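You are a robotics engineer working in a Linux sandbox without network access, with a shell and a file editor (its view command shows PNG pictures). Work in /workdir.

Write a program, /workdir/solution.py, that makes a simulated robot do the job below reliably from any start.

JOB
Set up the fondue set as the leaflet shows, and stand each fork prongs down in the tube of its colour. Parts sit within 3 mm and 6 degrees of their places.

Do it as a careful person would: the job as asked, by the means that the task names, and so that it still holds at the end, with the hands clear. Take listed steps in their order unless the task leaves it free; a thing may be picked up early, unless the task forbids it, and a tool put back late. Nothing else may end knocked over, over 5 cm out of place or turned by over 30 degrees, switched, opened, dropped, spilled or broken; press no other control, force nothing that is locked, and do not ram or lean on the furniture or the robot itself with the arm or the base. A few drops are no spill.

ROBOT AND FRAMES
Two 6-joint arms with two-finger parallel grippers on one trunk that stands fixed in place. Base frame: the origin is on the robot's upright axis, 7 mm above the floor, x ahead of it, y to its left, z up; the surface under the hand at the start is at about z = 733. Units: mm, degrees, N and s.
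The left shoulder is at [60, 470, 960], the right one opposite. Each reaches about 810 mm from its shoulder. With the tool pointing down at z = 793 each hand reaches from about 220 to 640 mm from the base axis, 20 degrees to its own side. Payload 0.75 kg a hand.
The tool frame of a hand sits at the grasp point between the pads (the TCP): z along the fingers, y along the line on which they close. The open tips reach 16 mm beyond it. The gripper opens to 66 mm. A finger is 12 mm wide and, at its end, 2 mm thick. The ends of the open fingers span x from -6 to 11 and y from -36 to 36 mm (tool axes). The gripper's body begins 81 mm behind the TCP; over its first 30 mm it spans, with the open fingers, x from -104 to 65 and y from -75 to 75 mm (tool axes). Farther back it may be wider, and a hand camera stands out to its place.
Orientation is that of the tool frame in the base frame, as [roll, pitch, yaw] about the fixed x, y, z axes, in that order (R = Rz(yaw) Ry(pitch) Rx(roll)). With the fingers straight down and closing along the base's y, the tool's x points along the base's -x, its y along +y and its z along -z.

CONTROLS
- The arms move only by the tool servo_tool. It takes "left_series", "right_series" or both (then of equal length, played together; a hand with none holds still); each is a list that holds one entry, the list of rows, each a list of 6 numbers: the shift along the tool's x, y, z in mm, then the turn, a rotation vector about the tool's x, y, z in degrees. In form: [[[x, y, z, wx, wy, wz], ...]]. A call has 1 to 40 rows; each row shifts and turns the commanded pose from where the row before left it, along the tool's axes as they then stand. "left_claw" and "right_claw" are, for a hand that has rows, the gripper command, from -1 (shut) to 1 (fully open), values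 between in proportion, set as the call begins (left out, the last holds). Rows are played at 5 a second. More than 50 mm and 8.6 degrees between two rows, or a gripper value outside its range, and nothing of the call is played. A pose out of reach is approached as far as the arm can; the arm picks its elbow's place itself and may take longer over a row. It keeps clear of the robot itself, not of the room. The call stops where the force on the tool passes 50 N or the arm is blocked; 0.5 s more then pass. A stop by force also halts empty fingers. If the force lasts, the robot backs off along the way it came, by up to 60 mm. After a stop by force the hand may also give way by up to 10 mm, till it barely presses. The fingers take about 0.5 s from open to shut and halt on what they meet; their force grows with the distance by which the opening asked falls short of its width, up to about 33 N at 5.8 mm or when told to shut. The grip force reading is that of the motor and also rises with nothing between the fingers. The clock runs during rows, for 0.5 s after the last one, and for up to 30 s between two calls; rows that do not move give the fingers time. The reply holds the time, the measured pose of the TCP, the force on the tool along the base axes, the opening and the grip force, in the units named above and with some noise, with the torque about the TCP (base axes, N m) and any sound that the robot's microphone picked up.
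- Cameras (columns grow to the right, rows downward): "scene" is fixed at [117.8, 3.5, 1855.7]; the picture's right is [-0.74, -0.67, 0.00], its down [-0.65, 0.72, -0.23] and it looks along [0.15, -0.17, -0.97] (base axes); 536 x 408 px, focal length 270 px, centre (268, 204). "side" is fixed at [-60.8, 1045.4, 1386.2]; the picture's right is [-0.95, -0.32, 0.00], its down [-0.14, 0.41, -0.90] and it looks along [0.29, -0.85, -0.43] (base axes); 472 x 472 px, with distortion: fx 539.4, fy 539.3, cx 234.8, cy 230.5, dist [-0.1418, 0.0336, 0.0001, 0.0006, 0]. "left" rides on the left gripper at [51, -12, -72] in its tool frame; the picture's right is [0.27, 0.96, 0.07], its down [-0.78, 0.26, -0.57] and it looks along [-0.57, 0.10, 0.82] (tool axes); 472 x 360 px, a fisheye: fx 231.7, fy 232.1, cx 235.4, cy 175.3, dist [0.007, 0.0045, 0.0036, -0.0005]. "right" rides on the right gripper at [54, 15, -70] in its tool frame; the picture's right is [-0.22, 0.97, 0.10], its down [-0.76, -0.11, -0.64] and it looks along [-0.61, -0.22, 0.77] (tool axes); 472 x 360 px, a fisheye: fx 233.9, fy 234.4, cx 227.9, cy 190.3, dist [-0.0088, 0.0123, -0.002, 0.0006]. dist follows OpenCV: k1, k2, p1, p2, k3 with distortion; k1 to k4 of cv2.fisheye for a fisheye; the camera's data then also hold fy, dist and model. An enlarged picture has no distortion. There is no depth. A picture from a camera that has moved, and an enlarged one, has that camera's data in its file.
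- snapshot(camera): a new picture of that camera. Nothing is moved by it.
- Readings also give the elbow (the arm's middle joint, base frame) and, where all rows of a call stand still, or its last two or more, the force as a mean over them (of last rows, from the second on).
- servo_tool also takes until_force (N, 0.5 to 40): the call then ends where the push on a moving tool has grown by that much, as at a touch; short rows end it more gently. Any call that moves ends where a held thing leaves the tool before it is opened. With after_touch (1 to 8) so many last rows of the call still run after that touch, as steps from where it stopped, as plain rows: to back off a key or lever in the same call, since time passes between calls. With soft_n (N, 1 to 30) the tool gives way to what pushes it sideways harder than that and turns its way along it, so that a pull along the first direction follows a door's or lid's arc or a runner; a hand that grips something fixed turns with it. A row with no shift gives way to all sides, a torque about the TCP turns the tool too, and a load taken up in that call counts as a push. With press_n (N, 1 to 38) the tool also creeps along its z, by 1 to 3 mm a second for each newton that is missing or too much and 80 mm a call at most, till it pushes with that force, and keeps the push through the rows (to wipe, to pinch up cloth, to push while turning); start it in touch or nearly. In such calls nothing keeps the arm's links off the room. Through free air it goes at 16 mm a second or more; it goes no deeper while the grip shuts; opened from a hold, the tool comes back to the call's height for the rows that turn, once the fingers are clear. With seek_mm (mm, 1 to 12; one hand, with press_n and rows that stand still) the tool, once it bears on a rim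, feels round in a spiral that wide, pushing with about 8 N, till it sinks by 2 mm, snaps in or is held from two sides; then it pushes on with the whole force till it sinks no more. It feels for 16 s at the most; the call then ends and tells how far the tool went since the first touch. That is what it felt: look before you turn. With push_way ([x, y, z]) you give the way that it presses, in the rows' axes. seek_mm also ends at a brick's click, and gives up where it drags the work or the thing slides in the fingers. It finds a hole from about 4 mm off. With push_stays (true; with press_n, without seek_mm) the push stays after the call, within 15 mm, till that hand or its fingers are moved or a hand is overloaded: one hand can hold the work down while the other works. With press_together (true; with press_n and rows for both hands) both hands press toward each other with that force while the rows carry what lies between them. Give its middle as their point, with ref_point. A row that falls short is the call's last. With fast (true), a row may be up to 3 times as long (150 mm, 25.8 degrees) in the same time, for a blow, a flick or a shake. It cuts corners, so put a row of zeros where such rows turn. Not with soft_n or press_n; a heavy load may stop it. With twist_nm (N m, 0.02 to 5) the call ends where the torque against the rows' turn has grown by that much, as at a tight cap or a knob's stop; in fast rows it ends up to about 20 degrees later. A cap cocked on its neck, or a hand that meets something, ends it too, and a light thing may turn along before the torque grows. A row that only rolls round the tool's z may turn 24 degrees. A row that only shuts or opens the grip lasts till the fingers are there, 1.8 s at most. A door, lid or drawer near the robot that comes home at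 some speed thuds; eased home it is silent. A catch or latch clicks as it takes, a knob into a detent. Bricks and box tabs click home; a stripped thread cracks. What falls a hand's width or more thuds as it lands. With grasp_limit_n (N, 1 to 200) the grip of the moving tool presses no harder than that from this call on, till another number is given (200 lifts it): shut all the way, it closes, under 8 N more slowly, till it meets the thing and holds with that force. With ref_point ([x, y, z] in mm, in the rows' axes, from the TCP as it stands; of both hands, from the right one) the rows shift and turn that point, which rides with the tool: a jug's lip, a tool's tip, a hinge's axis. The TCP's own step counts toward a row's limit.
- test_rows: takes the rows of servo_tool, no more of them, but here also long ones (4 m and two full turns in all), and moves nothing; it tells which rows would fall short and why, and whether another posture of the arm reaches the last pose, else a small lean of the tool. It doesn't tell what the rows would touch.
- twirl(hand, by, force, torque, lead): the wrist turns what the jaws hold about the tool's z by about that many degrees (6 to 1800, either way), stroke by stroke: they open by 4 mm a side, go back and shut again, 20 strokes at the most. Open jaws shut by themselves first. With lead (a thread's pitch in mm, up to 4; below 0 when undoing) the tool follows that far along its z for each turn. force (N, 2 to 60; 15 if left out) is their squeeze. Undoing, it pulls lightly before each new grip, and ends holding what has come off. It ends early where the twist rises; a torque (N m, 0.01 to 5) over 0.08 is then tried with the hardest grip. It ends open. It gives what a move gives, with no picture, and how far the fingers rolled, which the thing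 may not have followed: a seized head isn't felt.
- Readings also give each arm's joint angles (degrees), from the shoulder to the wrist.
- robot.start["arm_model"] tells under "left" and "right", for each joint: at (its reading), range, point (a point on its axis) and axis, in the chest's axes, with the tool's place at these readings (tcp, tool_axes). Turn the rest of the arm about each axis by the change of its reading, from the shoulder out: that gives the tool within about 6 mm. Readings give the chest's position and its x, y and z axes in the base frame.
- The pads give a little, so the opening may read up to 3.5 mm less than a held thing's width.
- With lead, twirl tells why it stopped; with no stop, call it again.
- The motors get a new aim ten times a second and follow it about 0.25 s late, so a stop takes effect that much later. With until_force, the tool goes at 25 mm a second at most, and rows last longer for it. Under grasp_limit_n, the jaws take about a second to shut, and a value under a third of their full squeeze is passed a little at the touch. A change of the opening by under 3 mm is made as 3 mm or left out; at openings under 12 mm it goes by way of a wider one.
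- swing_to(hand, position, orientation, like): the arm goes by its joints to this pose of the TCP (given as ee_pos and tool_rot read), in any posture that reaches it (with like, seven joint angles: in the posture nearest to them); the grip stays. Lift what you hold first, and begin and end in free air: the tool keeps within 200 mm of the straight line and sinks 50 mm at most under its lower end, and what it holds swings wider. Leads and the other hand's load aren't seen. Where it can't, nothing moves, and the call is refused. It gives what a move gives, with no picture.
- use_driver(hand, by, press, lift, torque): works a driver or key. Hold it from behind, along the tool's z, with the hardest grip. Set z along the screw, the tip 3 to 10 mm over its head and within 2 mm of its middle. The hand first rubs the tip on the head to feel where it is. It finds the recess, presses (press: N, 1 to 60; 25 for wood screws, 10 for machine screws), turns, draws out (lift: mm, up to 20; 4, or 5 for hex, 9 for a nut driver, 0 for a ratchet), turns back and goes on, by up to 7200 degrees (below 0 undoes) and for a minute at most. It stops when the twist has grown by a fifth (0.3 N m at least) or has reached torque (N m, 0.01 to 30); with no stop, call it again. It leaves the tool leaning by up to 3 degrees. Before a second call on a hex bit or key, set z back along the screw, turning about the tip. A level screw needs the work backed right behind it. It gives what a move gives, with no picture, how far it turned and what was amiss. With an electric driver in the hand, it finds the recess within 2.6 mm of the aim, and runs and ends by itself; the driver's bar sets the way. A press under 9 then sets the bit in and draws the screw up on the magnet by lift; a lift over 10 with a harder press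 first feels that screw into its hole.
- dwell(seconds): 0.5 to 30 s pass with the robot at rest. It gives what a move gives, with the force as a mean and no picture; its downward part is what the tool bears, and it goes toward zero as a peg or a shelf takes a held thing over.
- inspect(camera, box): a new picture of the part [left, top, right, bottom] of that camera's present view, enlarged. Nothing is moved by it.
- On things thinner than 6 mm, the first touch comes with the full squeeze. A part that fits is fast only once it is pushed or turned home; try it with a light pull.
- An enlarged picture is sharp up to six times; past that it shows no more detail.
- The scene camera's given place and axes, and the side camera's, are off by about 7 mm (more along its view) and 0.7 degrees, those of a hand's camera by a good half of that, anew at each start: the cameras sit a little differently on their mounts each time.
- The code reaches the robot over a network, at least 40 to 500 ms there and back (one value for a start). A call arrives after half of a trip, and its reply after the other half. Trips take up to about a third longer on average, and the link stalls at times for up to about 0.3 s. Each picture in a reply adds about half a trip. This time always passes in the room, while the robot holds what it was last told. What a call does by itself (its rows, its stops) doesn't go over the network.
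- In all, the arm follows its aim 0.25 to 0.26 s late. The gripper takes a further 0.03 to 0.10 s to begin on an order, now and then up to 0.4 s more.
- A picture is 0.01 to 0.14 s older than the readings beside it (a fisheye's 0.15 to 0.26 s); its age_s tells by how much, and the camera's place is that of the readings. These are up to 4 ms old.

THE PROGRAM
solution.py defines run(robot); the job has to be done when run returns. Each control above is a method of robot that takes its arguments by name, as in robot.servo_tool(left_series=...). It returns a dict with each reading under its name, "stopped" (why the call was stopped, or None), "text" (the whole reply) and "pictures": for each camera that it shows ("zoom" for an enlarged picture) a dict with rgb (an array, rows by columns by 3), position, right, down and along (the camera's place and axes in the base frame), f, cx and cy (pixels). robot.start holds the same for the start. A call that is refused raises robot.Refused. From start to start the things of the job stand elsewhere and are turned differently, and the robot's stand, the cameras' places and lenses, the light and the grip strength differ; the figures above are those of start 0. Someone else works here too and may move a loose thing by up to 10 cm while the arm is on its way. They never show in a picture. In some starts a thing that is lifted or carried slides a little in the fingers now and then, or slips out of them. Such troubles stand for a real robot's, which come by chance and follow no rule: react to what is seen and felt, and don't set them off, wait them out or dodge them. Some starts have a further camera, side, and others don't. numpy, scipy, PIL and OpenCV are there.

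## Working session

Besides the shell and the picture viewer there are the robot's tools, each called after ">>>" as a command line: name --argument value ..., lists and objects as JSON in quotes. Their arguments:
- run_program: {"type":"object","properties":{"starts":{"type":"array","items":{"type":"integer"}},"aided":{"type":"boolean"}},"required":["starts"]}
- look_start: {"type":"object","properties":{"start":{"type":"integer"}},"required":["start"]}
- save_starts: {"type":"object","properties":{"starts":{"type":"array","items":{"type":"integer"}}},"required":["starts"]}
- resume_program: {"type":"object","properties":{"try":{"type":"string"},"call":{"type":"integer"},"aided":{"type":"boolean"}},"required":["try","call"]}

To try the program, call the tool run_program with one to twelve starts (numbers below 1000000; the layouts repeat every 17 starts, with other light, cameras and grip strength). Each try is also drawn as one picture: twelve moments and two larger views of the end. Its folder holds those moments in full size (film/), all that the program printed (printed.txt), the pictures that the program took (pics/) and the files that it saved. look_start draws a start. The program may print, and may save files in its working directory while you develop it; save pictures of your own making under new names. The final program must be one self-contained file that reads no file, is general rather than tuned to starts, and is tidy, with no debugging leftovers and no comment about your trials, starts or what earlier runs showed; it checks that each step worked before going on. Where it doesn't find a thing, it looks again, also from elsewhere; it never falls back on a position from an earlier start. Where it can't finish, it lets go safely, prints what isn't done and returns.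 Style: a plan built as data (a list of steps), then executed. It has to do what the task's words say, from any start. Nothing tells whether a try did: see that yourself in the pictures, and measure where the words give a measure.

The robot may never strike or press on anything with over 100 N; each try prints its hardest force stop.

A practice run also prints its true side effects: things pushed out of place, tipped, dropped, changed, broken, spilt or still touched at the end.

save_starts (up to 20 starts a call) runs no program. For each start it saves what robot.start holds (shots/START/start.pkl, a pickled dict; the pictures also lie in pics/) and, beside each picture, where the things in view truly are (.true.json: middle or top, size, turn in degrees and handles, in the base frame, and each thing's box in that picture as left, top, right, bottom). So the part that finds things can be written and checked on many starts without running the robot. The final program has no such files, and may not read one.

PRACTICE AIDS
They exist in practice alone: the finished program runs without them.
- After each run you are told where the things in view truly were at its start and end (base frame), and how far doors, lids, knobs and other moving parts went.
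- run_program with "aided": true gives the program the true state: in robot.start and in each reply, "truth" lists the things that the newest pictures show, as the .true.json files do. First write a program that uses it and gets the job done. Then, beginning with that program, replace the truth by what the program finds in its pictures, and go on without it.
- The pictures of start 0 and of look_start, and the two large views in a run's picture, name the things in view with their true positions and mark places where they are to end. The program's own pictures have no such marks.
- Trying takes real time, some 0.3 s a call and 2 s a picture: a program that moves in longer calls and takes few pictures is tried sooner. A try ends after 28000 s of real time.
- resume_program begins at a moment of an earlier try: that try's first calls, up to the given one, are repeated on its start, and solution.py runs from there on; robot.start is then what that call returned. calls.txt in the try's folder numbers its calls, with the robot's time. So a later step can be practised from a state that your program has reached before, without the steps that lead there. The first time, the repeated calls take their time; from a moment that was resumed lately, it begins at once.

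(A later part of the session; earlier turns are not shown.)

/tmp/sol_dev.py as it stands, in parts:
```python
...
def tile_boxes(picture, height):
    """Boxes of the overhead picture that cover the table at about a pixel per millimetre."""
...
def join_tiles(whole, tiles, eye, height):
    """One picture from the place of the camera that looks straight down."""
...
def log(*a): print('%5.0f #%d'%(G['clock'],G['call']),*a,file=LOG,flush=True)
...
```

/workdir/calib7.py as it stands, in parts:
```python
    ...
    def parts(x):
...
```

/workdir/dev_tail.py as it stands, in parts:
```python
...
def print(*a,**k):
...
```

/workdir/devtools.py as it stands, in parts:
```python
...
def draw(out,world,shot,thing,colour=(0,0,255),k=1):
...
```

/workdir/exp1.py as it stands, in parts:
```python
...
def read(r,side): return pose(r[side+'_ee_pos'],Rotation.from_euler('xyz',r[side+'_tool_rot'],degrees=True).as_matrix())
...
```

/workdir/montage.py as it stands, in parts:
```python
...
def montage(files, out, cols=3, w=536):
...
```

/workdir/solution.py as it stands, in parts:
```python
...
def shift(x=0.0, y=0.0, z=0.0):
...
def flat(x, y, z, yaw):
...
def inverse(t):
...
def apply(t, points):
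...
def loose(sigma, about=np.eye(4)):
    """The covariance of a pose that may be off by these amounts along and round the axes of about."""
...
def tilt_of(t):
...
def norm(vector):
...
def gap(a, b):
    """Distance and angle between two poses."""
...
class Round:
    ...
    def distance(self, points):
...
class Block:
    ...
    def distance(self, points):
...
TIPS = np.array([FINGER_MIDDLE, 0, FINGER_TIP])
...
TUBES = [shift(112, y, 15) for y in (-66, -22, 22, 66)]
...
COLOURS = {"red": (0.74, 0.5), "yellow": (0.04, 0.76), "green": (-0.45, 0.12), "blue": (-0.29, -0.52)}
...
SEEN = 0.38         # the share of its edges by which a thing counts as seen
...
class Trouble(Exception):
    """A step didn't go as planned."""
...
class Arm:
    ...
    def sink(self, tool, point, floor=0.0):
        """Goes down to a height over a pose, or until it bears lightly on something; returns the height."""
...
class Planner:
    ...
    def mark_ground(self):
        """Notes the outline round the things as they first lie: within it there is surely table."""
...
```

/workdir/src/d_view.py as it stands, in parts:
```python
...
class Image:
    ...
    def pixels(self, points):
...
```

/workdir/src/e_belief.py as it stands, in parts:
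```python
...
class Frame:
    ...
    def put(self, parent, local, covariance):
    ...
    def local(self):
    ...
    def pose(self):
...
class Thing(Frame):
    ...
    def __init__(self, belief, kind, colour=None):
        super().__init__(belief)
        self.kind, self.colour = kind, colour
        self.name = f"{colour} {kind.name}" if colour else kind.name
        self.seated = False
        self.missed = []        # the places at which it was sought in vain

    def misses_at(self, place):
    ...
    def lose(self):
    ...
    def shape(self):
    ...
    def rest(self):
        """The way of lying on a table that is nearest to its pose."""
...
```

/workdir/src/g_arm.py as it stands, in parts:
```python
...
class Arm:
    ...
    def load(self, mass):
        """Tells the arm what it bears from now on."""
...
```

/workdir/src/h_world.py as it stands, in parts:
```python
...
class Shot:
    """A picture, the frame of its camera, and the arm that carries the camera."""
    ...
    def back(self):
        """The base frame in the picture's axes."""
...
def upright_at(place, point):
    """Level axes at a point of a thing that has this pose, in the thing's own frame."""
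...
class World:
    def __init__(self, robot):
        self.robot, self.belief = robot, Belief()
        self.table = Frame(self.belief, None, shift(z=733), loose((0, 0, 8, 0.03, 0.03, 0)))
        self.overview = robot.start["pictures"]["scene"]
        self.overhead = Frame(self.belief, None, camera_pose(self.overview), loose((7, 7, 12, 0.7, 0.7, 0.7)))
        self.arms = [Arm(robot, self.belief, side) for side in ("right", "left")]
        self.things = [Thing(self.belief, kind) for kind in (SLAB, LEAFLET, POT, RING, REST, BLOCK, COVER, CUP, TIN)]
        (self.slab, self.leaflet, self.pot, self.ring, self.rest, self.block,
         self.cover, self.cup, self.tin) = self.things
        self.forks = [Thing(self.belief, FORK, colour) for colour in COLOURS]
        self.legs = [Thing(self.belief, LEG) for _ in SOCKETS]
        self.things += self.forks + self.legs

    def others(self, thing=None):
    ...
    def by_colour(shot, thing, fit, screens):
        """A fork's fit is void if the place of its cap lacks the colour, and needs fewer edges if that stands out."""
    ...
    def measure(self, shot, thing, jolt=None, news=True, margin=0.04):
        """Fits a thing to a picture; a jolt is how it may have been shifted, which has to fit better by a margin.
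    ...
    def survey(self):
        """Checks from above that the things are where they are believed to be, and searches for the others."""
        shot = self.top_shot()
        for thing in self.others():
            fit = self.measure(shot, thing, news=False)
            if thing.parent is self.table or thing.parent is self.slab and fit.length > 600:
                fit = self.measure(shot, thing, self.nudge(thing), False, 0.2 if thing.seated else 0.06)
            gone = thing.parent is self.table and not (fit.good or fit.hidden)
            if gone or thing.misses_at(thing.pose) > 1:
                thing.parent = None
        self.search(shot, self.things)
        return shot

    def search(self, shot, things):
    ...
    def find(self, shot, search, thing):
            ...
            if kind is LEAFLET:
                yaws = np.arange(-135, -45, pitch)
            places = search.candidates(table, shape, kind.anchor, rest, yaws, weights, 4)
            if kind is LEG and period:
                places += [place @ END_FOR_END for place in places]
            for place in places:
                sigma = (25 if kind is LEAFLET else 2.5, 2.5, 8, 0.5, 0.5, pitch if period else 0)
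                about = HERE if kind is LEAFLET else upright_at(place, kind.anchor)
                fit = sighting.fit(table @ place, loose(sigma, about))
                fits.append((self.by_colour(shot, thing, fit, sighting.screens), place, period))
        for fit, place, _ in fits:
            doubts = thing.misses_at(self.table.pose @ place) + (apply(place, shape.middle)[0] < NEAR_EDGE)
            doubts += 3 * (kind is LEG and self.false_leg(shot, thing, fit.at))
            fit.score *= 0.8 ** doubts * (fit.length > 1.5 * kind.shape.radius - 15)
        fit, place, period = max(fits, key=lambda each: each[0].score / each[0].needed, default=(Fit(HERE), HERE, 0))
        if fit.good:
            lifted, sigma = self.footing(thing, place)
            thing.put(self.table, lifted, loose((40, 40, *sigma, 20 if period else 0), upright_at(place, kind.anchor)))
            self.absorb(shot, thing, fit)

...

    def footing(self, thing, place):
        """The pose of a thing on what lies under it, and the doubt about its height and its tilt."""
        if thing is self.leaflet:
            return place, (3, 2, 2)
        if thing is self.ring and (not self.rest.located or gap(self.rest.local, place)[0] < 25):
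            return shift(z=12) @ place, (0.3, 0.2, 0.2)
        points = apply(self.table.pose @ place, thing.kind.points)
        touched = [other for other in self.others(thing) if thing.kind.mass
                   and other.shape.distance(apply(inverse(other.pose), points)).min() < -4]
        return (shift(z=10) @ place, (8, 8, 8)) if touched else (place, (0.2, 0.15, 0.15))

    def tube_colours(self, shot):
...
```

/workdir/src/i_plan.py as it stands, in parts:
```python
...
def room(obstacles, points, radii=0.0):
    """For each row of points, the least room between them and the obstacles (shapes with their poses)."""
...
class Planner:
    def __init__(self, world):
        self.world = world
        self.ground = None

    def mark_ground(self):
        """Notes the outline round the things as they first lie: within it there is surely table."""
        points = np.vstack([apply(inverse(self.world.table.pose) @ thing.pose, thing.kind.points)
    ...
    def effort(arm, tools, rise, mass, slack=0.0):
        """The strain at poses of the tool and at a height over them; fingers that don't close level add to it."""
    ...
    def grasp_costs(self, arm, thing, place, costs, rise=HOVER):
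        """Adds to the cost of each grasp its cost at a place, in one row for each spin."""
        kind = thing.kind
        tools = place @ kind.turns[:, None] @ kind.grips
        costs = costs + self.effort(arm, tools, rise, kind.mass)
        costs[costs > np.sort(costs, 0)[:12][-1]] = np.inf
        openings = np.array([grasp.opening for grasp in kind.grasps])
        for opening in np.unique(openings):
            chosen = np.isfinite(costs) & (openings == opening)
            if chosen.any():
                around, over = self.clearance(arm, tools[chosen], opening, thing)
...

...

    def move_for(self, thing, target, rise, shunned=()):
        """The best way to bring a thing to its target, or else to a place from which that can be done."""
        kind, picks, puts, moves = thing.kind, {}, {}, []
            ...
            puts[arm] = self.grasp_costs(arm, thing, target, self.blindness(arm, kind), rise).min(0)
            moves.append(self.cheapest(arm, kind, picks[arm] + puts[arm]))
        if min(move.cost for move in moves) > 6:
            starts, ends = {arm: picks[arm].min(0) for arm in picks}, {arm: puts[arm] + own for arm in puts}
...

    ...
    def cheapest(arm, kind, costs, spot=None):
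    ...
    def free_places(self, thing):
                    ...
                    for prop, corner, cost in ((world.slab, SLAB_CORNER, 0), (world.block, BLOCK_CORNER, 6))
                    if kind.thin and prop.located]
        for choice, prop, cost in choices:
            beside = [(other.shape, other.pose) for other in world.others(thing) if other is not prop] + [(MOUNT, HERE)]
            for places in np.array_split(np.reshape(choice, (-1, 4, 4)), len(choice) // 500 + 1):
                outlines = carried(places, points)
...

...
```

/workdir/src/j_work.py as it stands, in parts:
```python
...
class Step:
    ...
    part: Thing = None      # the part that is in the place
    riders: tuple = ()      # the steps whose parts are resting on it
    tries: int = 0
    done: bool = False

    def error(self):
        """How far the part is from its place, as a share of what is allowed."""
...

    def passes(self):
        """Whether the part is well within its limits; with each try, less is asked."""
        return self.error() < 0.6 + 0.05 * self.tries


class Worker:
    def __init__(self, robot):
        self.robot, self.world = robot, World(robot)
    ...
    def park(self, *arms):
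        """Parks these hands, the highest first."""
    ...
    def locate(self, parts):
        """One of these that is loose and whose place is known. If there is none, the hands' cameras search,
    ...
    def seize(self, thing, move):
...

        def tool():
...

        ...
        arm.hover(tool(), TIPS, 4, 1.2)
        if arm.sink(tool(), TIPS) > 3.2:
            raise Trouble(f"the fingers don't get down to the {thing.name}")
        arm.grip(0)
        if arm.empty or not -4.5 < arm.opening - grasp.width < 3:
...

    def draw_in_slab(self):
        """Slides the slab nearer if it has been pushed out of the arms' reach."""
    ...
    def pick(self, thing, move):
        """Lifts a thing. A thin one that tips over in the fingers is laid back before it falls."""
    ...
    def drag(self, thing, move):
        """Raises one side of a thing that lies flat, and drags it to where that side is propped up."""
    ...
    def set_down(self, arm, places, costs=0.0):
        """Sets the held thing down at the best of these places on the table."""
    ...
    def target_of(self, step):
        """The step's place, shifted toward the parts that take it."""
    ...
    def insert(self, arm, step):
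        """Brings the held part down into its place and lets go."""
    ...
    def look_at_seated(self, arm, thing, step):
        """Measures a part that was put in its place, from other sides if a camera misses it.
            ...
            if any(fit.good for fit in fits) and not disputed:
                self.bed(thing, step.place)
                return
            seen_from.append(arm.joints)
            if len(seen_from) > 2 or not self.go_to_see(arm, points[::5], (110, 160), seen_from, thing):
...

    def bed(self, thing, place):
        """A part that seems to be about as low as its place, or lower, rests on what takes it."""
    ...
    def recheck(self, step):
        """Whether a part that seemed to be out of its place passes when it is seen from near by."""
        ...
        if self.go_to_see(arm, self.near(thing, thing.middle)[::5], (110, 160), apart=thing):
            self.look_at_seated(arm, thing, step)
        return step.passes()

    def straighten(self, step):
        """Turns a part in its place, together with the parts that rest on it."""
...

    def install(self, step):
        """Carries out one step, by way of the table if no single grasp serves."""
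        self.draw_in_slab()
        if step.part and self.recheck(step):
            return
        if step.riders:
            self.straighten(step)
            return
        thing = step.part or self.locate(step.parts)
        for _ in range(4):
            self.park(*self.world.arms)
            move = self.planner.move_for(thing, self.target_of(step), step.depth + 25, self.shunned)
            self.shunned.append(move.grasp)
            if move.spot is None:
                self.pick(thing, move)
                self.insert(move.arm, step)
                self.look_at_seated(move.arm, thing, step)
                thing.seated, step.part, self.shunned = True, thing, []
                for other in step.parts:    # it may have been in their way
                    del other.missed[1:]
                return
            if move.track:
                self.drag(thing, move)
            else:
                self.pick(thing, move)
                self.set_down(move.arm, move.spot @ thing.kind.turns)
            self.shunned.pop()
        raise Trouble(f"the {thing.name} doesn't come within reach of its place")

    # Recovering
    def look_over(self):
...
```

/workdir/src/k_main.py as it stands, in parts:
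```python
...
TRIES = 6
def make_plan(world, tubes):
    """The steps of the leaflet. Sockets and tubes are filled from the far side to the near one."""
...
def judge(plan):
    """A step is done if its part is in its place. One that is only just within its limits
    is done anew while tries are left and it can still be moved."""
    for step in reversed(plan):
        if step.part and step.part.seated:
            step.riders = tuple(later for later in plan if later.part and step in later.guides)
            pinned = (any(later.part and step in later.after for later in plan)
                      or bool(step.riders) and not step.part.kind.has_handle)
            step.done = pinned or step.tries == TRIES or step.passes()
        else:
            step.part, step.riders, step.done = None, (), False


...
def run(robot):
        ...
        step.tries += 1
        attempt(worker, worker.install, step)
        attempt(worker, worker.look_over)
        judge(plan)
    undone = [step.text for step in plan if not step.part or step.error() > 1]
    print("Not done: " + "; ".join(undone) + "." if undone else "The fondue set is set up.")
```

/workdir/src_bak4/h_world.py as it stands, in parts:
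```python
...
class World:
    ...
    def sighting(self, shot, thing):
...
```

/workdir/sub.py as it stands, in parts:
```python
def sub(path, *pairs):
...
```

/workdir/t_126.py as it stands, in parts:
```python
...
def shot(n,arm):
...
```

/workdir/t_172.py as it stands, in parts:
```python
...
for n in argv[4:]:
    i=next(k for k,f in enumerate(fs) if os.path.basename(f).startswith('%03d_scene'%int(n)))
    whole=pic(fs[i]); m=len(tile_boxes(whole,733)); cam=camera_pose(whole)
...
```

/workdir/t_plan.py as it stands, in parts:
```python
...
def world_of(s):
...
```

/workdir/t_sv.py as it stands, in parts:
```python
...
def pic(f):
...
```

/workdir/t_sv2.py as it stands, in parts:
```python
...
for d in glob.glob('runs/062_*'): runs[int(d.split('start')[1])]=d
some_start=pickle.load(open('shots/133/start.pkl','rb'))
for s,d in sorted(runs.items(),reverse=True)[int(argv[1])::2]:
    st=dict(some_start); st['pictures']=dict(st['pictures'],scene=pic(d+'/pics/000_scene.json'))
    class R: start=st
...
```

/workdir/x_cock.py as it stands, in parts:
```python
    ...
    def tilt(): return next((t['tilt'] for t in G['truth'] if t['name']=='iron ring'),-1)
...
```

```bash
cd /workdir && python3 - <<'E'
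import glob,re,collections
C=collections.defaultdict(list); n=0
for f in sorted(glob.glob('runs/0[4-6]*/log.txt')):
    t=open(f).read()
    if 'FINAL' not in t or 'DROP' in t or 'inject' in t or int(f[5:8])<44: continue
    n+=1; last=None
    for l in t.split('\n'):
        m=re.search(r'MOVE (?:\w+ )?(cup|tin|cover|leg|ring|caquelon|fork)',l)
        if m: last=m[1]
        if 'TROUBLE' in l and ('left the tool' in l or 'has left' in l): r=re.search(r'row (\d+)',l); C[last].append(f[6:8]+'/'+re.search(r'start(\d+)',f)[1]+(':'+r[1] if r else ''))
print(n)
for k,v in C.items(): print(k,len(v),' '.join(v))
E
grep -c "left the tool" runs/0{62,65,70}*/printed.txt | grep -v ":0" | sed 's/runs.//; s/.printed.txt//' | tr '\n' ' '; python3 - <<'E'
import glob,re,collections,numpy as np
S=collections.defaultdict(list)
for f in sorted(glob.glob('runs/0[56]*/log.txt')):
    t=open(f).read()
    if 'DROP' in t or 'inject' in t: continue
    for l in t.split('\n'):
        if ' survey ' not in l: continue
        ph='pot' if 'caqu*' in l else 'ring' if 'ring*' in l else 'cover' if 'cove*' in l else 'early'
        for m in re.finditer(r'(\w+)\* ([\d.]+)/(\d+)',l): S[m[1],ph].append((float(m[2]),int(m[3]),f[6:8]+'/'+re.search(r'start(\d+)',f)[1]))
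print()
for k,v in sorted(S.items()):
    a=np.array([x[:2] for x in v]); vis=[x for x in v if x[1]>=40]
    print(k,len(v),'len',np.percentile(a[:,1],[5,50,95]).round(),'score',np.percentile([x[0] for x in vis],[0,1,5,50]).round(2) if vis else '',sorted(vis)[:3] if vis and min(vis)[0]<.38 else '')
E
```

```text
74
ring 10 45/66:21 53/75:5 55/95:6 56/114:9 56/114:15 56/114:7 56/114:15 61/114:12 61/114:15 64/126:13
cover 4 53/73:9 56/105:5 61/117:14 64/133:7
fork 1 56/114:8
cup 1 64/133:10
leg 1 66/153:5
062_start127:2 062_start130:1 070_start164:1 070_start167:1 070_start171:2 070_start172:1 
('blue', 'cover') 14 len [103. 132. 150.] score [0.44 0.44 0.44 0.73] 
('blue', 'pot') 214 len [ 96. 160. 213.] score [0.39 0.49 0.56 0.74] 
('caqu', 'pot') 334 len [1111. 1324. 1353.] score [0.59 0.6  0.63 0.69] 
('cove', 'cover') 312 len [663. 676. 769.] score [0.45 0.49 0.51 0.64] 
('cove', 'pot') 334 len [ 0. 44. 60.] score [0.23 0.27 0.55 0.74] [(0.23, 48, '55/98'), (0.25, 48, '55/98'), (0.27, 48, '55/98')]
('cove', 'ring') 65 len [525. 562. 636.] score [0.18 0.3  0.44 0.58] [(0.18, 535, '54/88'), (0.36, 545, '61/117'), (0.39, 535, '55/105')]
('cup', 'cover') 312 len [121. 140. 187.] score [0.3  0.4  0.45 0.65] [(0.3, 217, '61/117'), (0.38, 131, '56/112'), (0.39, 138, '56/110')]
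('cup', 'early') 144 len [423. 539. 578.] score [0.38 0.41 0.47 0.68] 
('cup', 'pot') 334 len [ 0. 48. 75.] score [0.29 0.37 0.46 0.67] [(0.29, 57, '55/98'), (0.36, 57, '56/112'), (0.37, 57, '55/98')]
('cup', 'ring') 65 len [ 45.  64. 109.] score [0.41 0.45 0.51 0.66] 
('gree', 'cover') 11 len [ 70. 107. 134.] score [0.6  0.61 0.63 0.72] 
('gree', 'pot') 168 len [ 80. 144. 201.] score [0.   0.   0.39 0.67] [(0.0, 61, '53/72'), (0.0, 61, '53/72'), (0.0, 61, '53/72')]
('leg', 'cover') 516 len [ 76. 113. 129.] score [0.25 0.28 0.36 0.57] [(0.25, 152, '56/101'), (0.26, 129, '56/113'), (0.28, 104, '53/75')]
('leg', 'early') 29 len [ 73.  92. 117.] score [0.34 0.34 0.35 0.61] [(0.34, 69, '67/153'), (0.35, 73, '67/153'), (0.36, 73, '67/153')]
('leg', 'pot') 1002 len [ 0.  0. 47.] score [0.21 0.21 0.22 0.36] [(0.21, 50, '55/109'), (0.21, 50, '55/109'), (0.21, 50, '55/109')]
('leg', 'ring') 195 len [30. 33. 52.] score [0.27 0.29 0.36 0.62] [(0.27, 41, '54/85'), (0.31, 47, '54/88'), (0.32, 44, '56/101')]
('red', 'cover') 7 len [ 83.  96. 123.] score [0.   0.01 0.04 0.27] [(0.0, 96, '66/153'), (0.12, 82, '66/153'), (0.12, 84, '66/153')]
('red', 'pot') 90 len [ 74. 150. 181.] score [0.   0.   0.46 0.66] [(0.0, 73, '55/95'), (0.0, 219, '56/111'), (0.23, 156, '64/138')]
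('ring', 'pot') 334 len [397. 496. 530.] score [0.4  0.41 0.51 0.61] 
('ring', 'ring') 65 len [1020. 1046. 1066.] score [0.5  0.51 0.54 0.63] 
('tin', 'cover') 312 len [0. 0. 0.] score  
('tin', 'early') 75 len [356. 369. 375.] score [0.49 0.52 0.61 0.76] 
('tin', 'pot') 334 len [0. 0. 0.] score  
('tin', 'ring') 65 len [0. 0. 0.] score  
('yell', 'cover') 9 len [ 70. 119. 131.] score [0.64 0.64 0.64 0.73] 
('yell', 'pot') 133 len [ 77. 140. 191.] score [0.   0.   0.37 0.69] [(0.0, 179, '56/105'), (0.0, 240, '56/105'), (0.0, 241, '56/105')]
```

```bash
cd /workdir && python3 - <<'E'
from sub import sub
sub('src/e_belief.py',("""        self.seated = False
        self.missed = []""","""        self.seated = False
        self.doubted = False    # whether it is seated, but didn't show there when it should have
        self.missed = []"""))
sub('src/h_world.py',
("""            gone = thing.parent is self.table and not (fit.good or fit.hidden)
""","""            thing.doubted = thing.seated and not thing.kind.slender and (SEEN - fit.score) * fit.length > 25
            gone = thing.parent is self.table and not (fit.good or fit.hidden)
"""),
("""                fit = sighting.fit(table @ place, loose(sigma, about))
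                fits.append((self.by_colour(shot, thing, fit, sighting.screens), place, period))
""","""                fit = sighting.fit(table @ place, loose(sigma, about))
                lifted, (height, *tilts) = self.footing(shot, thing, place)
                if thing.missed and height > 5:
                    doubt = loose((6, 6, height, *tilts, 8 if period else 0), upright_at(lifted, kind.anchor))
                    leaning = sighting.fit(table @ lifted, doubt)
                    fit = max(fit, replace(leaning, score=0.9 * leaning.score), key=lambda each: each.score)
                fits.append((self.by_colour(shot, thing, fit, sighting.screens), place, period))
"""),
("""            lifted, sigma = self.footing(thing, place)
""","""            lifted, sigma = self.footing(shot, thing, place)
"""),
("""    def footing(self, thing, place):
        \"\"\"The pose of a thing on what lies under it, and the doubt about its height and its tilt.\"\"\"""",
"""    def footing(self, shot, thing, place):
        \"\"\"The pose of a thing on what lies behind it in a picture, and the doubt about its height and its tilt.\"\"\""""),
("""        points = apply(self.table.pose @ place, thing.kind.points)
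        touched = [other for other in self.others(thing) if thing.kind.mass
                   and other.shape.distance(apply(inverse(other.pose), points)).min() < -4]
        return (shift(z=10) @ place, (8, 8, 8)) if touched else (place, (0.2, 0.15, 0.15))
""","""        points, heights = apply(self.table.pose @ place, thing.kind.points), np.arange(0, 120, 5)
        sightline = inverse(shot.back)[:3, 3] - points.mean(0)
        rises = np.outer(heights, sightline / sightline[2])
        sunk = room([(other.shape, other.pose) for other in self.others(thing)], points + rises[:, None]) < -4
        if not (thing.kind.mass and sunk[0]):
            return place, (0.2, 0.15, 0.15)
        return shift(*rises[sunk][-1] / 2 + rises[1]) @ place, (heights[sunk][-1] / 3 + 5, 10, 10)
"""))
sub('src/i_plan.py',
("""        self.ground = None

""","""        self.ground = None
        self.snags = []     # the points to which fingers didn't get down

"""),
("""        costs = costs + self.effort(arm, tools, rise, kind.mass)
        costs[costs >""","""        costs = costs + self.effort(arm, tools, rise, kind.mass)
        for snag in self.snags:
            costs += 3 * (np.linalg.norm(tools[..., :3, :] @ [*TIPS, 1] - snag, axis=-1) < 12)
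        costs[costs >"""),
("""    def move_for(self, thing, target, rise, shunned=()):
        \"\"\"The best way to bring a thing to its target, or else to a place from which that can be done.\"\"\"""",
"""    def move_for(self, thing, target, rise, shunned=(), aside=False):
        \"\"\"The best way to bring a thing to its target, or else aside, to a place from which that can be done.\"\"\""""),
("""            moves.append(self.cheapest(arm, kind, picks[arm] + puts[arm]))
""","""            moves.append(self.cheapest(arm, kind, picks[arm] + (np.inf if aside else puts[arm])))
"""),
("""                    if kind.thin and prop.located]
""","""                    if kind.thin and prop.located]
        if thing is world.ring and world.rest.located:
            choices.append(([world.rest.pose @ flat(0, 0, 12, yaw) for yaw in range(0, 120, 12)], world.rest, -1))
"""))
sub('src/j_work.py',
("""    riders: tuple = ()      # the steps whose parts are resting on it
""","""    riders: tuple = ()      # the steps whose parts rest on it and turn with it by its handle
    above: tuple = ()       # the steps whose parts have to come off before it can be done anew
"""),
("""    def passes(self):
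        \"\"\"Whether the part is well within its limits; with each try, less is asked.\"\"\"
        return self.error() < 0.6 + 0.05 * self.tries
""","""    def passes(self):
        \"\"\"Whether the part is well within its limits. Less is asked with each try, and once others are above it.\"\"\"
        return self.error() < (1 if self.above else 0.6 + 0.05 * self.tries)

    def needs(self, other):
        return any(step is other or step.needs(other) for step in self.guides + self.after)
"""),
("""        if arm.sink(tool(), TIPS) > 3.2:
""","""        if arm.sink(tool(), TIPS) > 3.2:
            self.planner.snags.append(apply(tool(), TIPS))
"""),
("""    def install(self, step):
        \"\"\"Carries out one step, by way of the table if no single grasp serves.\"\"\"
        self.draw_in_slab()
        if step.part and self.recheck(step):
            return
        if step.riders:
            self.straighten(step)
            return
        thing = step.part or self.locate(step.parts)
        for _ in range(4):
            self.park(*self.world.arms)
            move = self.planner.move_for(thing, self.target_of(step), step.depth + 25, self.shunned)
            self.shunned.append(move.grasp)
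            if move.spot is None:
                self.pick(thing, move)
                self.insert(move.arm, step)
                self.look_at_seated(move.arm, thing, step)
                thing.seated, step.part, self.shunned = True, thing, []
                for other in step.parts:    # it may have been in their way
                    del other.missed[1:]
                return
            if move.track:
                self.drag(thing, move)
            else:
                self.pick(thing, move)
                self.set_down(move.arm, move.spot @ thing.kind.turns)
            self.shunned.pop()
        raise Trouble(f"the {thing.name} doesn't come within reach of its place")
""","""    def carry(self, thing, step, aside=False):
        \"\"\"Brings a part to its place, or else to a spot on the table; tells whether it is in its place.\"\"\"
        self.park(*self.world.arms)
        move = self.planner.move_for(thing, self.target_of(step), step.depth + 25, self.shunned, aside)
        self.shunned.append(move.grasp)
        if move.spot is None:
            self.pick(thing, move)
            self.insert(move.arm, step)
            self.look_at_seated(move.arm, thing, step)
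        elif move.track:
            self.drag(thing, move)
        else:
            self.pick(thing, move)
            self.set_down(move.arm, move.spot @ thing.kind.turns)
        self.shunned.pop()
        return move.spot is None

    def clear_way(self, step, plan):
        \"\"\"Sets aside, from the top down, the parts that are built over a step's place or have fallen on it.\"\"\"
        column = np.vstack([apply(shift(z=z) @ self.target_of(step), step.parts[0].kind.points) for z in (0, 30, 60)])
        for other, thing in ((other, thing) for other in reversed(plan) for thing in other.parts):
            fallen = (thing.located and not thing.seated and thing not in step.parts
                      and room([(thing.shape, thing.pose)], column) < 8)
            if fallen or thing is other.part and other in step.above:
                self.carry(thing, other, aside=True)
                self.look_over()

    def install(self, step, plan):
        \"\"\"Carries out one step, by way of the table if no single grasp serves.\"\"\"
        self.draw_in_slab()
        if step.part and self.recheck(step):
            return
        self.clear_way(step, plan)
        if not all(each.part.seated for each in (step, *step.guides, *step.riders) if each.part):
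            raise Trouble("a part has left its place")
        if step.riders:
            self.straighten(step)
            return
        thing = step.part or self.locate(step.parts)
        if not any(self.carry(thing, step) for _ in range(4)):
            raise Trouble(f"the {thing.name} doesn't come within reach of its place")
        thing.seated, step.part, self.shunned = True, thing, []
        for other in step.parts:    # it may have been in their way
            del other.missed[1:]
"""))
sub('src/k_main.py',
("""    \"\"\"A step is done if its part is in its place. One that is only just within its limits
    is done anew while tries are left and it can still be moved.\"\"\"
    for step in reversed(plan):
        if step.part and step.part.seated:
            step.riders = tuple(later for later in plan if later.part and step in later.guides)
            pinned = (any(later.part and step in later.after for later in plan)
                      or bool(step.riders) and not step.part.kind.has_handle)
            step.done = pinned or step.tries == TRIES or step.passes()
        else:
            step.part, step.riders, step.done = None, (), False
""","""    \"\"\"A step is done if its part shows in its place. If not, it is checked and done anew while tries are left.\"\"\"
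    for step in reversed(plan):
        part = step.part = step.part if step.part and step.part.seated else None
        built = [later for later in plan if later.part and later.needs(step)]
        step.riders = tuple(later for later in built if part and part.kind.has_handle and step in later.guides)
        step.above = tuple(later for later in built if later not in step.riders)
        step.done = bool(part) and (step.tries == TRIES or step.passes() and not part.doubted)
"""),
("worker.install, step)","worker.install, step, plan)"),
("if not step.part or step.error() > 1]","if not step.part or step.part.doubted or step.error() > 1]"))
E
./build.sh && python3 lint.py; awk 'length>120' solution.py; grep -h FINAL runs/0[56]*/log.txt | sed -E 's/.*FINAL (.*) tries ([0-9]) error ([0-9.]+).*/\3 \1 \2/' | sort -rn | head -12 | tr '\n' ';'; sed -n 1,75p src/e_belief.py; cat src/f_top.py | sed -n 50,97p
```

```text
2623 solution.py
unused def run 2610
unused arg outline eye
undefined {'trouble'}
0.80 burner cover 1;0.73 burner cup 1;0.72 caquelon 3;0.64 burner cover 1;0.62 caquelon 1;0.59 caquelon 1;0.58 yellow fork 1;0.58 burner cover 1;0.56 burner cover 1;0.54 burner cup 1;0.54 burner cover 2;0.53 caquelon 1;

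# ---------------------------------------------------------------------------
# What is believed about every pose, and how surely
# ---------------------------------------------------------------------------

class Belief:
    """A Kalman filter over small corrections to all frames."""

    def __init__(self):
        self.mean, self.covariance = np.zeros(0), np.zeros((0, 0))

    def allot(self, count):
        first = len(self.mean)
        self.mean, self.covariance = np.pad(self.mean, (0, count)), np.pad(self.covariance, (0, count))
        return slice(first, first + count)

    def fade(self, index, covariance, keep=0.0):
        """Keeps this share of what is known about these corrections; the rest is drawn anew."""
        self.mean[index] *= keep
        self.covariance[index, :] *= keep
        self.covariance[:, index] *= keep
        self.covariance[index, index] += (1 - keep ** 2) * covariance

    @staticmethod
    def link(frame, other):
        """How the corrections move a frame against another, along the axes of the first."""
        return adjoint(inverse(frame.pose)) @ (frame.slopes() - other.slopes())

    def doubt(self, frame, other):
        link = self.link(frame, other)
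        return link @ self.covariance @ link.T

    def absorb(self, frame, other, at, information, pull=np.zeros(6)):
        """Takes in a measurement which says that the frame has the pose at in the other frame."""
        prior = self.mean.copy()
        for _ in range(3):
            link = self.link(frame, other)
            off = unstep(inverse(other.pose @ at) @ frame.pose) + link @ (prior - self.mean)
            spill = self.covariance @ link.T
            gain = spill @ np.linalg.inv(np.eye(6) + information @ link @ spill)
            self.mean = prior + gain @ (pull - information @ off)
        self.covariance -= gain @ information @ spill.T
        self.covariance = (self.covariance + self.covariance.T) / 2


class Frame:
    """A pose within a parent frame (or the base frame), with its correction in the belief."""

    def __init__(self, belief, parent=None, local=HERE, covariance=np.zeros((6, 6))):
        self.belief, self.index = belief, belief.allot(6)
        self.put(parent, local, covariance)

    def put(self, parent, local, covariance):
        self.parent, self.nominal = parent, local
        self.belief.fade(self.index, covariance)

    def loosen(self, covariance):
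        carry = adjoint(step(self.belief.mean[self.index] / 2))
        self.belief.covariance[self.index, self.index] += carry @ covariance @ carry.T

    @property
    def local(self):
        return self.nominal @ step(self.belief.mean[self.index])

    @property
    def pose(self):
        return self.parent.pose @ self.local if self.parent else self.local

    def slopes(self):
        slopes = self.parent.slopes() if self.parent else np.zeros((6, len(self.belief.mean)))
        slopes[:, self.index] += adjoint(self.pose @ step(-self.belief.mean[self.index] / 2))
        return slopes


        self.size = tuple(((AREA[1] - AREA[0] + [100, 0]) // 2).astype(int).tolist())
        self.cells = apply(self.corner, np.stack(np.meshgrid(*map(np.arange, self.size), [0]), -1)[:, :, 0] * 2)

    def level_maps(self, table, height):
        plane = (table @ shift(z=height) @ self.corner)[:3, [0, 1, 3]] * [2, 2, 1]
        lens = np.c_[np.eye(2) * self.image.f, self.image.centre] / 2
        warp, size = np.r_[lens, [UP]] @ plane, (self.size[0] + 80, self.size[1])
        return [cv2.warpPerspective(m, warp, size, flags=cv2.INTER_LINEAR | cv2.WARP_INVERSE_MAP) for m in self.maps]

    @staticmethod
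    def template(shape, rest):
        """The level edges that show from above; short edges get more than their share of the points."""
        back = inverse(rest)
        eyes = [apply(back, polar(r, a, 5000)[:3, 3]) for r, a in ((1, 0), (900, 10), (900, 130), (900, 250))]
        points, tangents, numbers = shape.outline(eyes[0], 1.5)
        keep = ~np.any([shape.hides(points, eye) for eye in eyes], 0) & (np.abs(tangents @ rest[2, :3]) < 0.3)
        shares = np.cumsum(keep / np.sqrt(np.bincount(numbers)[numbers]))
        chosen = np.searchsorted(shares, spread(keep.sum(), 2.0) * shares[-1])
        return apply(rest, points[chosen]), tangents[chosen] @ rest[:3, :3].T

    def candidates(self, table, shape, anchor, rest, yaws, weights, count):
        """The best poses on the table (given in the picture's axes), with a weight for each place of the anchor."""
        points, tangents = self.template(shape, rest)
        levels = np.round(points[:, 2] / 7)
        groups = [(levels == n, self.level_maps(table, points[levels == n, 2].mean())) for n in np.unique(levels)]
        anchor = apply(rest, anchor)
        best, best_yaw = np.zeros(weights.shape, np.float32), np.zeros(weights.shape)
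        for yaw in yaws:
            spin = (DOWNWARD @ turn(2, yaw))[:3, :3]
            pixels, normals = (points - anchor) @ spin[:2].T, tangents @ spin[[1, 0]].T * [-1, 1]
            response = sum(match_edges(maps, pixels[g], normals[g], 0, self.size) * np.float32(g.mean())
                           for g, maps in groups)
            best_yaw[response > best] = yaw
            best = np.maximum(best, response)
        return [flat(*self.cells[peak], best_yaw[peak]) @ shift(*-anchor[:2]) @ rest
                for peak, value in peaks(best * weights, count, 5) if value > 0.1]


def chroma(tones):
    return np.stack([tones[..., 0] - tones[..., 1], (tones[..., 0] + tones[..., 1]) / 2 - tones[..., 2]], -1)


def likeness(tones, grey, colour):
    """From 0 to 1, how much more these tones resemble a colour than the other colours, wood or grey."""
    references = np.array([COLOURS[colour], *(v for k, v in COLOURS.items() if k != colour), (0.18, 0.4), (0, 0)])
    distances = ((chroma(tones - grey)[..., None, :] - references) ** 2).sum(-1)
    shares = np.exp((distances.min(-1, keepdims=True) - distances) / 0.06)
    return shares[..., 0] / shares.sum(-1)
```

```bash
cd /workdir && python3 - <<'E'
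from sub import sub
sub('src/e_belief.py',("""        self.doubted = False    # whether it is seated, but didn't show there when it should have
""","""        self.shortfall = 0.0    # by how many millimetres of edges it last failed to be seen from above
"""))
sub('src/h_world.py',
("""            thing.doubted = thing.seated and not thing.kind.slender and (SEEN - fit.score) * fit.length > 25
""","""            thing.shortfall = max(SEEN - fit.score, 0) * fit.length
"""),
("""                thing.parent = None
        self.search(""","""                thing.parent, thing.seated = None, False
        self.search("""))
sub('src/j_work.py',
("""    tries: int = 0
""","""    excused: float = 0.0    # the part's shortfall when a close look showed it in its place
    tries: int = 0
"""),
("""    def needs(self, other):""","""    def shows(self):
        \"\"\"Whether the part is still seen in its place. A fork, which leans as it will, is safe in its tube.\"\"\"
        return self.part.kind.slender or self.part.shortfall < self.excused + 25

    def needs(self, other):"""),
("""            self.look_at_seated(arm, thing, step)
        return step.passes()""","""            self.look_at_seated(arm, thing, step)
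            step.excused = thing.shortfall
        return step.passes()"""),
("""        if not all(each.part.seated for each in (step, *step.guides, *step.riders) if each.part):
            raise Trouble("a part has left its place")
""",""))
sub('src/k_main.py',("step.passes() and not part.doubted","step.passes() and step.shows()"),
("if not step.part or step.part.doubted or step.error() > 1]","if not (step.part and step.shows() and step.error() < 1)]"))
E
./build.sh && python3 lint.py; awk 'length>120' solution.py; cat t_plan.py | cut -c1-260; cat t_sv.py | cut -c1-260; cat x_inj.py | cut -c1-250
```

```text
2627 solution.py
unused def run 2614
unused arg outline eye
undefined {'trouble'}
exec(open('dev.py').read())
import truth
def world_of(s):
    st=pickle.load(open(f'shots/{s}/start.pkl','rb'))
    class R: start=st
    w=World(R); T=truth.things(s); z=[t for t in T if t['name']=='slate slab'][0]['foot_top_z'][0]; w.table.nominal=shift(z=z); w.belief.covariance*=1e-3
    free={k.name:[t for t in w.things if t.kind is k] for k in NAMES.values()}
    for t in T:
        k=NAMES.get(t['name'])
        if not k or not free[k.name]: continue
        if k is FORK: P=flat(*t['centre'],t['yaw'])@turn(1,-90)
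        else: P=flat(*t['centre'],t['yaw'])
        P=P@shift(*-np.array(CENTRE[k.name])); P[2,3]=z+(6 if k is FORK else 12 if k is RING else 5 if k is LEG else 0)
        free[k.name].pop().put(w.table,inverse(w.table.pose)@P,np.zeros((6,6)))
    for a in w.arms: a.joints=solve(inverse(a.shoulder)@flat(230,a.sign*680,1080,a.sign*50)@turn(1,180)); a.parked=True
    return w
if __name__=='__main__':
  for s in map(int,sys.argv[1:]):
    w=world_of(s); P=Planner(w); P.mark_ground(); S=w.slab.pose; t0=time.time(); line=''
    for st in make_plan(w,dict(zip(COLOURS,TUBES))):
        out=[]; th=next(p for p in st.parts if not p.seated); th.seated=True; rise=st.depth+25
        if not th.located: line+=' ?'; continue
        for _ in range(3):
            try: m=P.move_for(th,S@st.place,rise)
            except Trouble as e: out.append('NONE'); break
            a=m.arm; q0=a.joints; t1=th.pose@m.spin@m.grasp.at; k=[g is m.grasp for g in th.kind.grasps].index(True); rows=''; target=S@st.place
            try:
                a.opening=a.claw=m.grasp.opening; r=P.route(a,shift(z=HOVER)@t1)
                o=w.other_arm(a)
                if o.held:
                    a.joints=a.joints_for(t1); a.held=th; th.put(a.hand,inverse(m.grasp.at),np.zeros((6,6))); o.held=None; o.joints=o.joints_for(shift(z=HOVER)@o.hand.pose); P.route(o,Worker.parking(o)); o.joints=o.joints_for(Worker.parking(o))
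                a.joints=a.joints_for(shift(z=HOVER)@t1); a.held=th; a.opening=m.grasp.width; a.claw=0; th.put(a.hand,inverse(m.grasp.at),np.zeros((6,6)))
                target=m.spot if m.spot is not None and False else P.place_for(a,m.spot@th.kind.turns,25) if m.spot is not None else P.place_for(a,target@th.kind.turns,rise)
                r2=P.route(a,shift(z=rise if m.spot is None else 25)@target@m.grasp.at)
            except Trouble as e: rows='NOROUTE'
            t=inverse(m.grasp.at)[:3,3]
            out.append('%s%.0f%s'%(a.side[0],m.cost,rows)+('(%.0f)'%(np.degrees(np.arctan2(t[2]-12,3-t[0])),) if th.kind is FORK and m.spot is None else ''))
            if th.kind.mass>.1: out[-1]+='[%.1f %.1f d%d]'%(burden(a.joints_for(t1),th.kind.mass),burden(a.joints_for(target@m.grasp.at),th.kind.mass),k%11)+("w" if th.kind is RING and k%44>=22 else "")+("P" if m.spot is not None and tilt_of(m.spot)>2 and th.k
            if m.spot is not None and False: a.joints=a.joints_for(target@m.grasp.at); continue
            a.held=None; a.joints=q0; th.put(w.table,inverse(w.table.pose)@target,np.zeros((6,6)))
            if m.spot is None: break
        line+=' '+'>'.join(out)
    print(s,S[:2,3].round(),round(yaw_of(S)),line.replace(', ',','),'t%.0f'%(time.time()-t0),flush=True)
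exec(open('dev.py').read())
import truth,os,re
def pic(f):
    d=json.load(open(f)); d['rgb']=cv2.imread(f[:-4]+'png')[...,::-1]; return d
def first_survey(d):
    fs=sorted(glob.glob(d+'/pics/*.json')); i=[k for k,f in enumerate(fs) if 'scene' in f][1]; tiles=[]
    n=len(tile_boxes(pic(fs[i]),733))
    return pic(fs[i]),[pic(f) for f in fs[i+1:i+1+n]]
runs={}
for d in sorted(glob.glob('runs/0[2-9]*_start*')):
    if os.path.exists(d+'/start.pkl') and len(glob.glob(d+'/pics/*scene.json'))>1: runs[int(d.split('start')[1])]=d
if __name__=='__main__':
  for s,d in sorted(runs.items())[int(sys.argv[1])::2]:
    class R: start=pickle.load(open(d+'/start.pkl','rb'))
    w=World(R); sc,tiles=first_survey(d); shot=Shot(join_tiles(sc,tiles,w.overhead.pose,733),w.overhead); w.top_shot=lambda:shot
    for a in w.arms: a.parked=True
    F=[]; out=[]; f0=Sighting.fit; fd=w.find
    def fit(self,*a,**k): r=f0(self,*a,**k); F.append(r); return r
    Sighting.fit=fit
    def find(shot,search,th):
        F.clear(); fd(shot,search,th)
        if not th.located: out.append('%s NONE'%th.name); return
        b=max(F,key=lambda f:f.score); o=max([f.score for f in F if norm(apply(f.at-b.at,th.shape.middle)[:2])>15]+[0]); T=[t for t in truth.things(s%17) if NAMES.get(t['name']) is th.kind]
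        e=min([norm(np.array(t['centre'][:2])-apply(th.pose,CENTRE[th.kind.name])[:2]) for t in T]) if T and th.kind is not LEAFLET else 0
        if th.kind is BLOCK or e>25: out.append('%s %.2f/%.2f%s'%(th.name[-8:],b.score,o,' WRONG %d'%e if e>25 else ''))
    w.find=find; w.survey(); Sighting.fit=f0
    print(s,'; '.join(out),flush=True)
def _inj(r,k,arm,thing,move):
    if thing.kind is RING and move.spot is None and not G.get('inj') and os.urandom(1)[0]<100:
        G['inj']=1; thing.nominal=thing.nominal@turn(2,22); log('INJECT ring yaw')
wrapm(Worker,'take',_inj)
```

```bash
cd /workdir && python3 - <<'E'
from sub import sub
sub('src/e_belief.py',("""        self.shortfall = 0.0    # by how many millimetres of edges it last failed to be seen from above
""","""        self.shortfall = 0.0    # by how many millimetres of edges it last failed to be seen from above
        self.faded = False      # whether that has grown much since it was seen in its place from near by
"""))
sub('src/h_world.py',
("""            thing.shortfall = max(SEEN - fit.score, 0) * fit.length
""","""            before, thing.shortfall = thing.shortfall, max(SEEN - fit.score, 0) * fit.length
            thing.faded |= thing.shortfall > before + 25 and not thing.kind.slender
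"""))
sub('src/j_work.py',
("""    excused: float = 0.0    # the part's shortfall when a close look showed it in its place
""",""),
("""    def shows(self):
        \"\"\"Whether the part is still seen in its place. A fork, which leans as it will, is safe in its tube.\"\"\"
        return self.part.kind.slender or self.part.shortfall < self.excused + 25

""",""),
("""            step.excused = thing.shortfall
""",""),
("""                self.bed(thing, step.place)
""","""                self.bed(thing, step.place)
                thing.faded = False
"""))
sub('src/k_main.py',("step.passes() and step.shows()","step.passes() and not part.faded"),
("if not (step.part and step.shows() and step.error() < 1)]","if not step.part or step.part.faded or step.error() > 1]"))
E
./build.sh && python3 lint.py; awk 'length>120' solution.py; cat dev.py | cut -c1-200
cat > t_as.py <<'E'
import sys
argv=sys.argv; __name__='x'
exec(open('t_plan.py').read())
Z=np.zeros((6,6))
def where(w,m): return '' if m.spot is None else 'R' if w.rest.located and gap(m.spot,w.rest.pose)[0]<15 else 'P' if tilt_of(m.spot)>2 else 'F'
for s in map(int,argv[1:]):
    w=world_of(s); P=Planner(w); P.mark_ground(); S=w.slab.pose; line=''
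    if not w.rest.located and w.ring.located: w.rest.put(w.table,flat(*w.ring.local[:2,3],0,90),Z)
    plan=make_plan(w,dict(zip(COLOURS,TUBES)))[:8]
    def go(st,th,aside=False):
        out=[]
        for _ in range(3):
            try: m=P.move_for(th,S@st.place,st.depth+25,(),aside)
            except Trouble: out.append('NONE'); break
            out.append('%s%.0f%s'%(m.arm.side[0],m.cost,where(w,m)))
            if m.spot is None: th.put(w.slab,st.place,Z); break
            th.put(w.table,inverse(w.table.pose)@m.spot,Z)
            if aside: break
        return ' '+'>'.join(out)
    for st in plan:
        th=st.part=next(p for p in st.parts if not p.seated); th.seated=True
        if th.located and st.stage>4: line+=go(st,th)
        th.put(w.slab,st.place,Z)
    line+=' | aside'
    for k in (7,6,2,1): line+=go(plan[k],plan[k].part,True)
    line+=' | again'
    for k in (0,1,2,6,7): line+=go(plan[k],plan[k].part)
    print(s,line,flush=True)
E
(timeout 570 python3 t_as.py 0 2 4 6 8 10 12 14 16 > a.txt 2>&1 & timeout 570 python3 t_as.py 1 3 5 7 9 11 13 15 > b.txt 2>&1; wait); cat a.txt b.txt | sort -n
```

```text
2624 solution.py
unused def run 2611
unused arg outline eye
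undefined {'trouble'}
import glob,pickle,sys,time,json
for f in sorted(glob.glob('/workdir/src/*.py')): exec(compile(open(f).read(),f,'exec'))
from montage import montage
np.set_printoptions(precision=2,suppress=True,linewidth=200)
exec(open('/workdir/devtools.py').read())
0  l5P>r1 r1 | aside r5F r4P r9F r7F | again r2 r2 r3 r0 r1
1  l7P>r2 r2 | aside r7F r7P r7F r24F | again r3 r10 r2 r2 r2
2  l7P>r3 r3 | aside r8F r8P r8F r28F | again r3 r12 r3 r3 r2
3  l6P>r2 r2 | aside r8F r8P r41F r41F | again NONE r18 r19 r2 r2
4  l8P>r1 r2 | aside r4F r5P r6F r9F | again r2 r3 r1 r1 r0
5  l6P>r1 r4 | aside r5F r5P r7F r12F | again r2 r4 r2 r1 r1
6  l8 r14F>l7 | aside l12F l11R r7F l49F | again l6 l23 r2 l5 l5
7  l51F>r15P>r7 r16F>r12 | aside r26F r19P r7F NONE | again NONE NONE r2 r8 r12
8  l9P>r5 r7F>r3 | aside r9F r10P r8F r42F | again l7 r19 r3 r4 r3
9  l8P>r1 r2 | aside r5F r4P r8F r8F | again r6 r2 r2 r0 r1
10  l41F>r12P>r3 r38F>r4 | aside r10F r9P r7F r47F | again r10 r22 r2 r3 r3
11  l23P>r18 r23F>r19 | aside r50F r30P r9F NONE | again l25 NONE r4 r14 r25
12  l10P>r4 r4 | aside r11F r9P r7F r54F | again r9 r25 r2 r3 r4
13  l28P>r4 r8F>r4 | aside r11F r11P r6F r50F | again l32 r23 r2 r4 r4
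14  l22P>r5 r5 | aside r14F r13P l11F NONE | again NONE NONE l4 r5 r5
15  l12 r13 | aside r26F l18R r7F NONE | again l3 NONE r2 l7 r11
16  l15P>r2 r4 | aside r6F r6P r7F r16F | again l16 r6 r2 r1 r1
```

```bash
cd /workdir && cat devtools.py | cut -c1-220 | head -30; cat > t_172b.py <<'E'
import sys
argv=sys.argv; __name__='x'
exec(open('t_sv.py').read())
d='runs/070_start172'; some_start=pickle.load(open('shots/133/start.pkl','rb'))
fs=sorted(glob.glob(d+'/pics/*.json'),key=lambda f:int(os.path.basename(f).split('_')[0]))
st=dict(some_start); st['pictures']=dict(st['pictures'],scene=pic(d+'/pics/000_scene.json'))
class R: start=st
w=World(R)
for a in w.arms: a.parked=True
def shot_of(n):
    i=next(k for k,f in enumerate(fs) if os.path.basename(f).startswith('%03d_scene'%n)); whole=pic(fs[i]); m=len(tile_boxes(whole,733))
    return Shot(join_tiles(whole,[pic(f) for f in fs[i+1:i+1+m]],w.overhead.pose,733),w.overhead)
ims=[]; F=[]; bc=World.by_colour
def spy(*a): r=bc(*a); F.append(r); return r
def survey(n,th=None):
    s=shot_of(n); w.top_shot=lambda:s; t0=time.time(); w.survey()
    print(n,[(t.name[-5:],round(t.shortfall)) for t in w.things if t.seated and t.shortfall>0],[t.name for t in w.things if t.seated and t.faded])
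    if th:
        print('  ',th.name,th.located and (apply(inverse(w.slab.pose),th.pose[:3,3]),round(tilt_of(th.pose)),w.measure(s,th,news=False).score,np.sqrt(np.diag(w.belief.doubt(th,w.slab)))),'t%.0f'%(time.time()-t0))
        out=np.ascontiguousarray((255*(s.image.rgb[...,::-1]/255.)**.7).astype('u1'))
        if th.located: draw(out,w,s,th,(0,0,255))
        p=s.image.pixels(apply(s.back@w.slab.pose,np.array([[-80,-20,30.]])))[0].astype(int); ims.append(out[p[1]-150:p[1]+150,p[0]-150:p[0]+150])
survey(4)
plan=make_plan(w,dict(zip(COLOURS,TUBES)))
def seat(st): th=st.part=next(p for p in st.parts if not p.seated); th.seated=True; th.faded=False; th.put(w.slab,st.place,loose((.5,.5,.2,.3,.3,1)))
for s_ in plan[:6]: seat(s_)
survey(462); w.ring.lose(); survey(530,w.ring); survey(931); survey(1028); seat(plan[6]); survey(1153); w.cover.lose(); survey(1153,w.cover); w.ring.lose(); w.ring.missed=[np.zeros(3)]; survey(1153,w.ring)
montage(ims,'m.png',3,420)
E
timeout 570 python3 t_172b.py
```

```text
NAMES={'slate slab':SLAB,'burner cup':CUP,'fuel paste tin':TIN,'burner cover':COVER,'iron ring':RING,'small caquelon':POT,'long fork':FORK,'leg block':BLOCK,'leaflet':LEAFLET,'wooden rest':REST,'stove leg':LEG}
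CENTRE={'slab':(0,0,43.5),'burner cup':(0,-27,11),'burner cover':(0,-27,7.5),'fuel tin':(0,0,14),'iron ring':(0,0,2.5),'caquelon':(-39.3,0,33.5),'fork':(0,0,102.5),'leg block':(0,0,12.5),'wooden rest':(0,0,6),'stove leg'
def versus(thing,truth):
    c=apply(thing.pose,CENTRE[thing.kind.name]); T=[t for t in truth if NAMES.get(t['name']) is thing.kind]
    if not T: return None
    t=min(T,key=lambda t:norm(c-t['centre'])); return np.r_[c-t['centre'],wrap(yaw_of(thing.pose)-t['yaw'],thing.kind.period or 1e-9) if tilt_of(thing.pose)<45 else 0]
def draw(out,world,shot,thing,colour=(0,0,255),k=1):
    at=shot.back@thing.pose
    for u in shot.image.pixels(apply(at,Sighting(shot.image,thing.shape,world.screens(shot,thing)).edges(at,6)[0])): cv2.circle(out,tuple(np.round((u+.5)*k*8-4).astype(int).tolist()),8,colour,-1,cv2.LINE_AA,3)
4 [] []
462 [] []
530 [('r cup', 12), ('e leg', 3)] []
   iron ring (array([-142.66,  -23.8 ,   28.15]), 21, 0.7355394174277566, array([1.65, 0.85, 2.23, 0.34, 0.33, 0.28])) t5
931 [] []
1028 [('e leg', 1)] []
1153 [('cover', 135), ('r cup', 10), ('e leg', 5)] ['burner cover']
1153 [('e leg', 8)] []
   burner cover False t5
1153 [('r cup', 46), ('e leg', 11), ('e leg', 31), ('e leg', 11)] ['burner cup']
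   iron ring False t5
```

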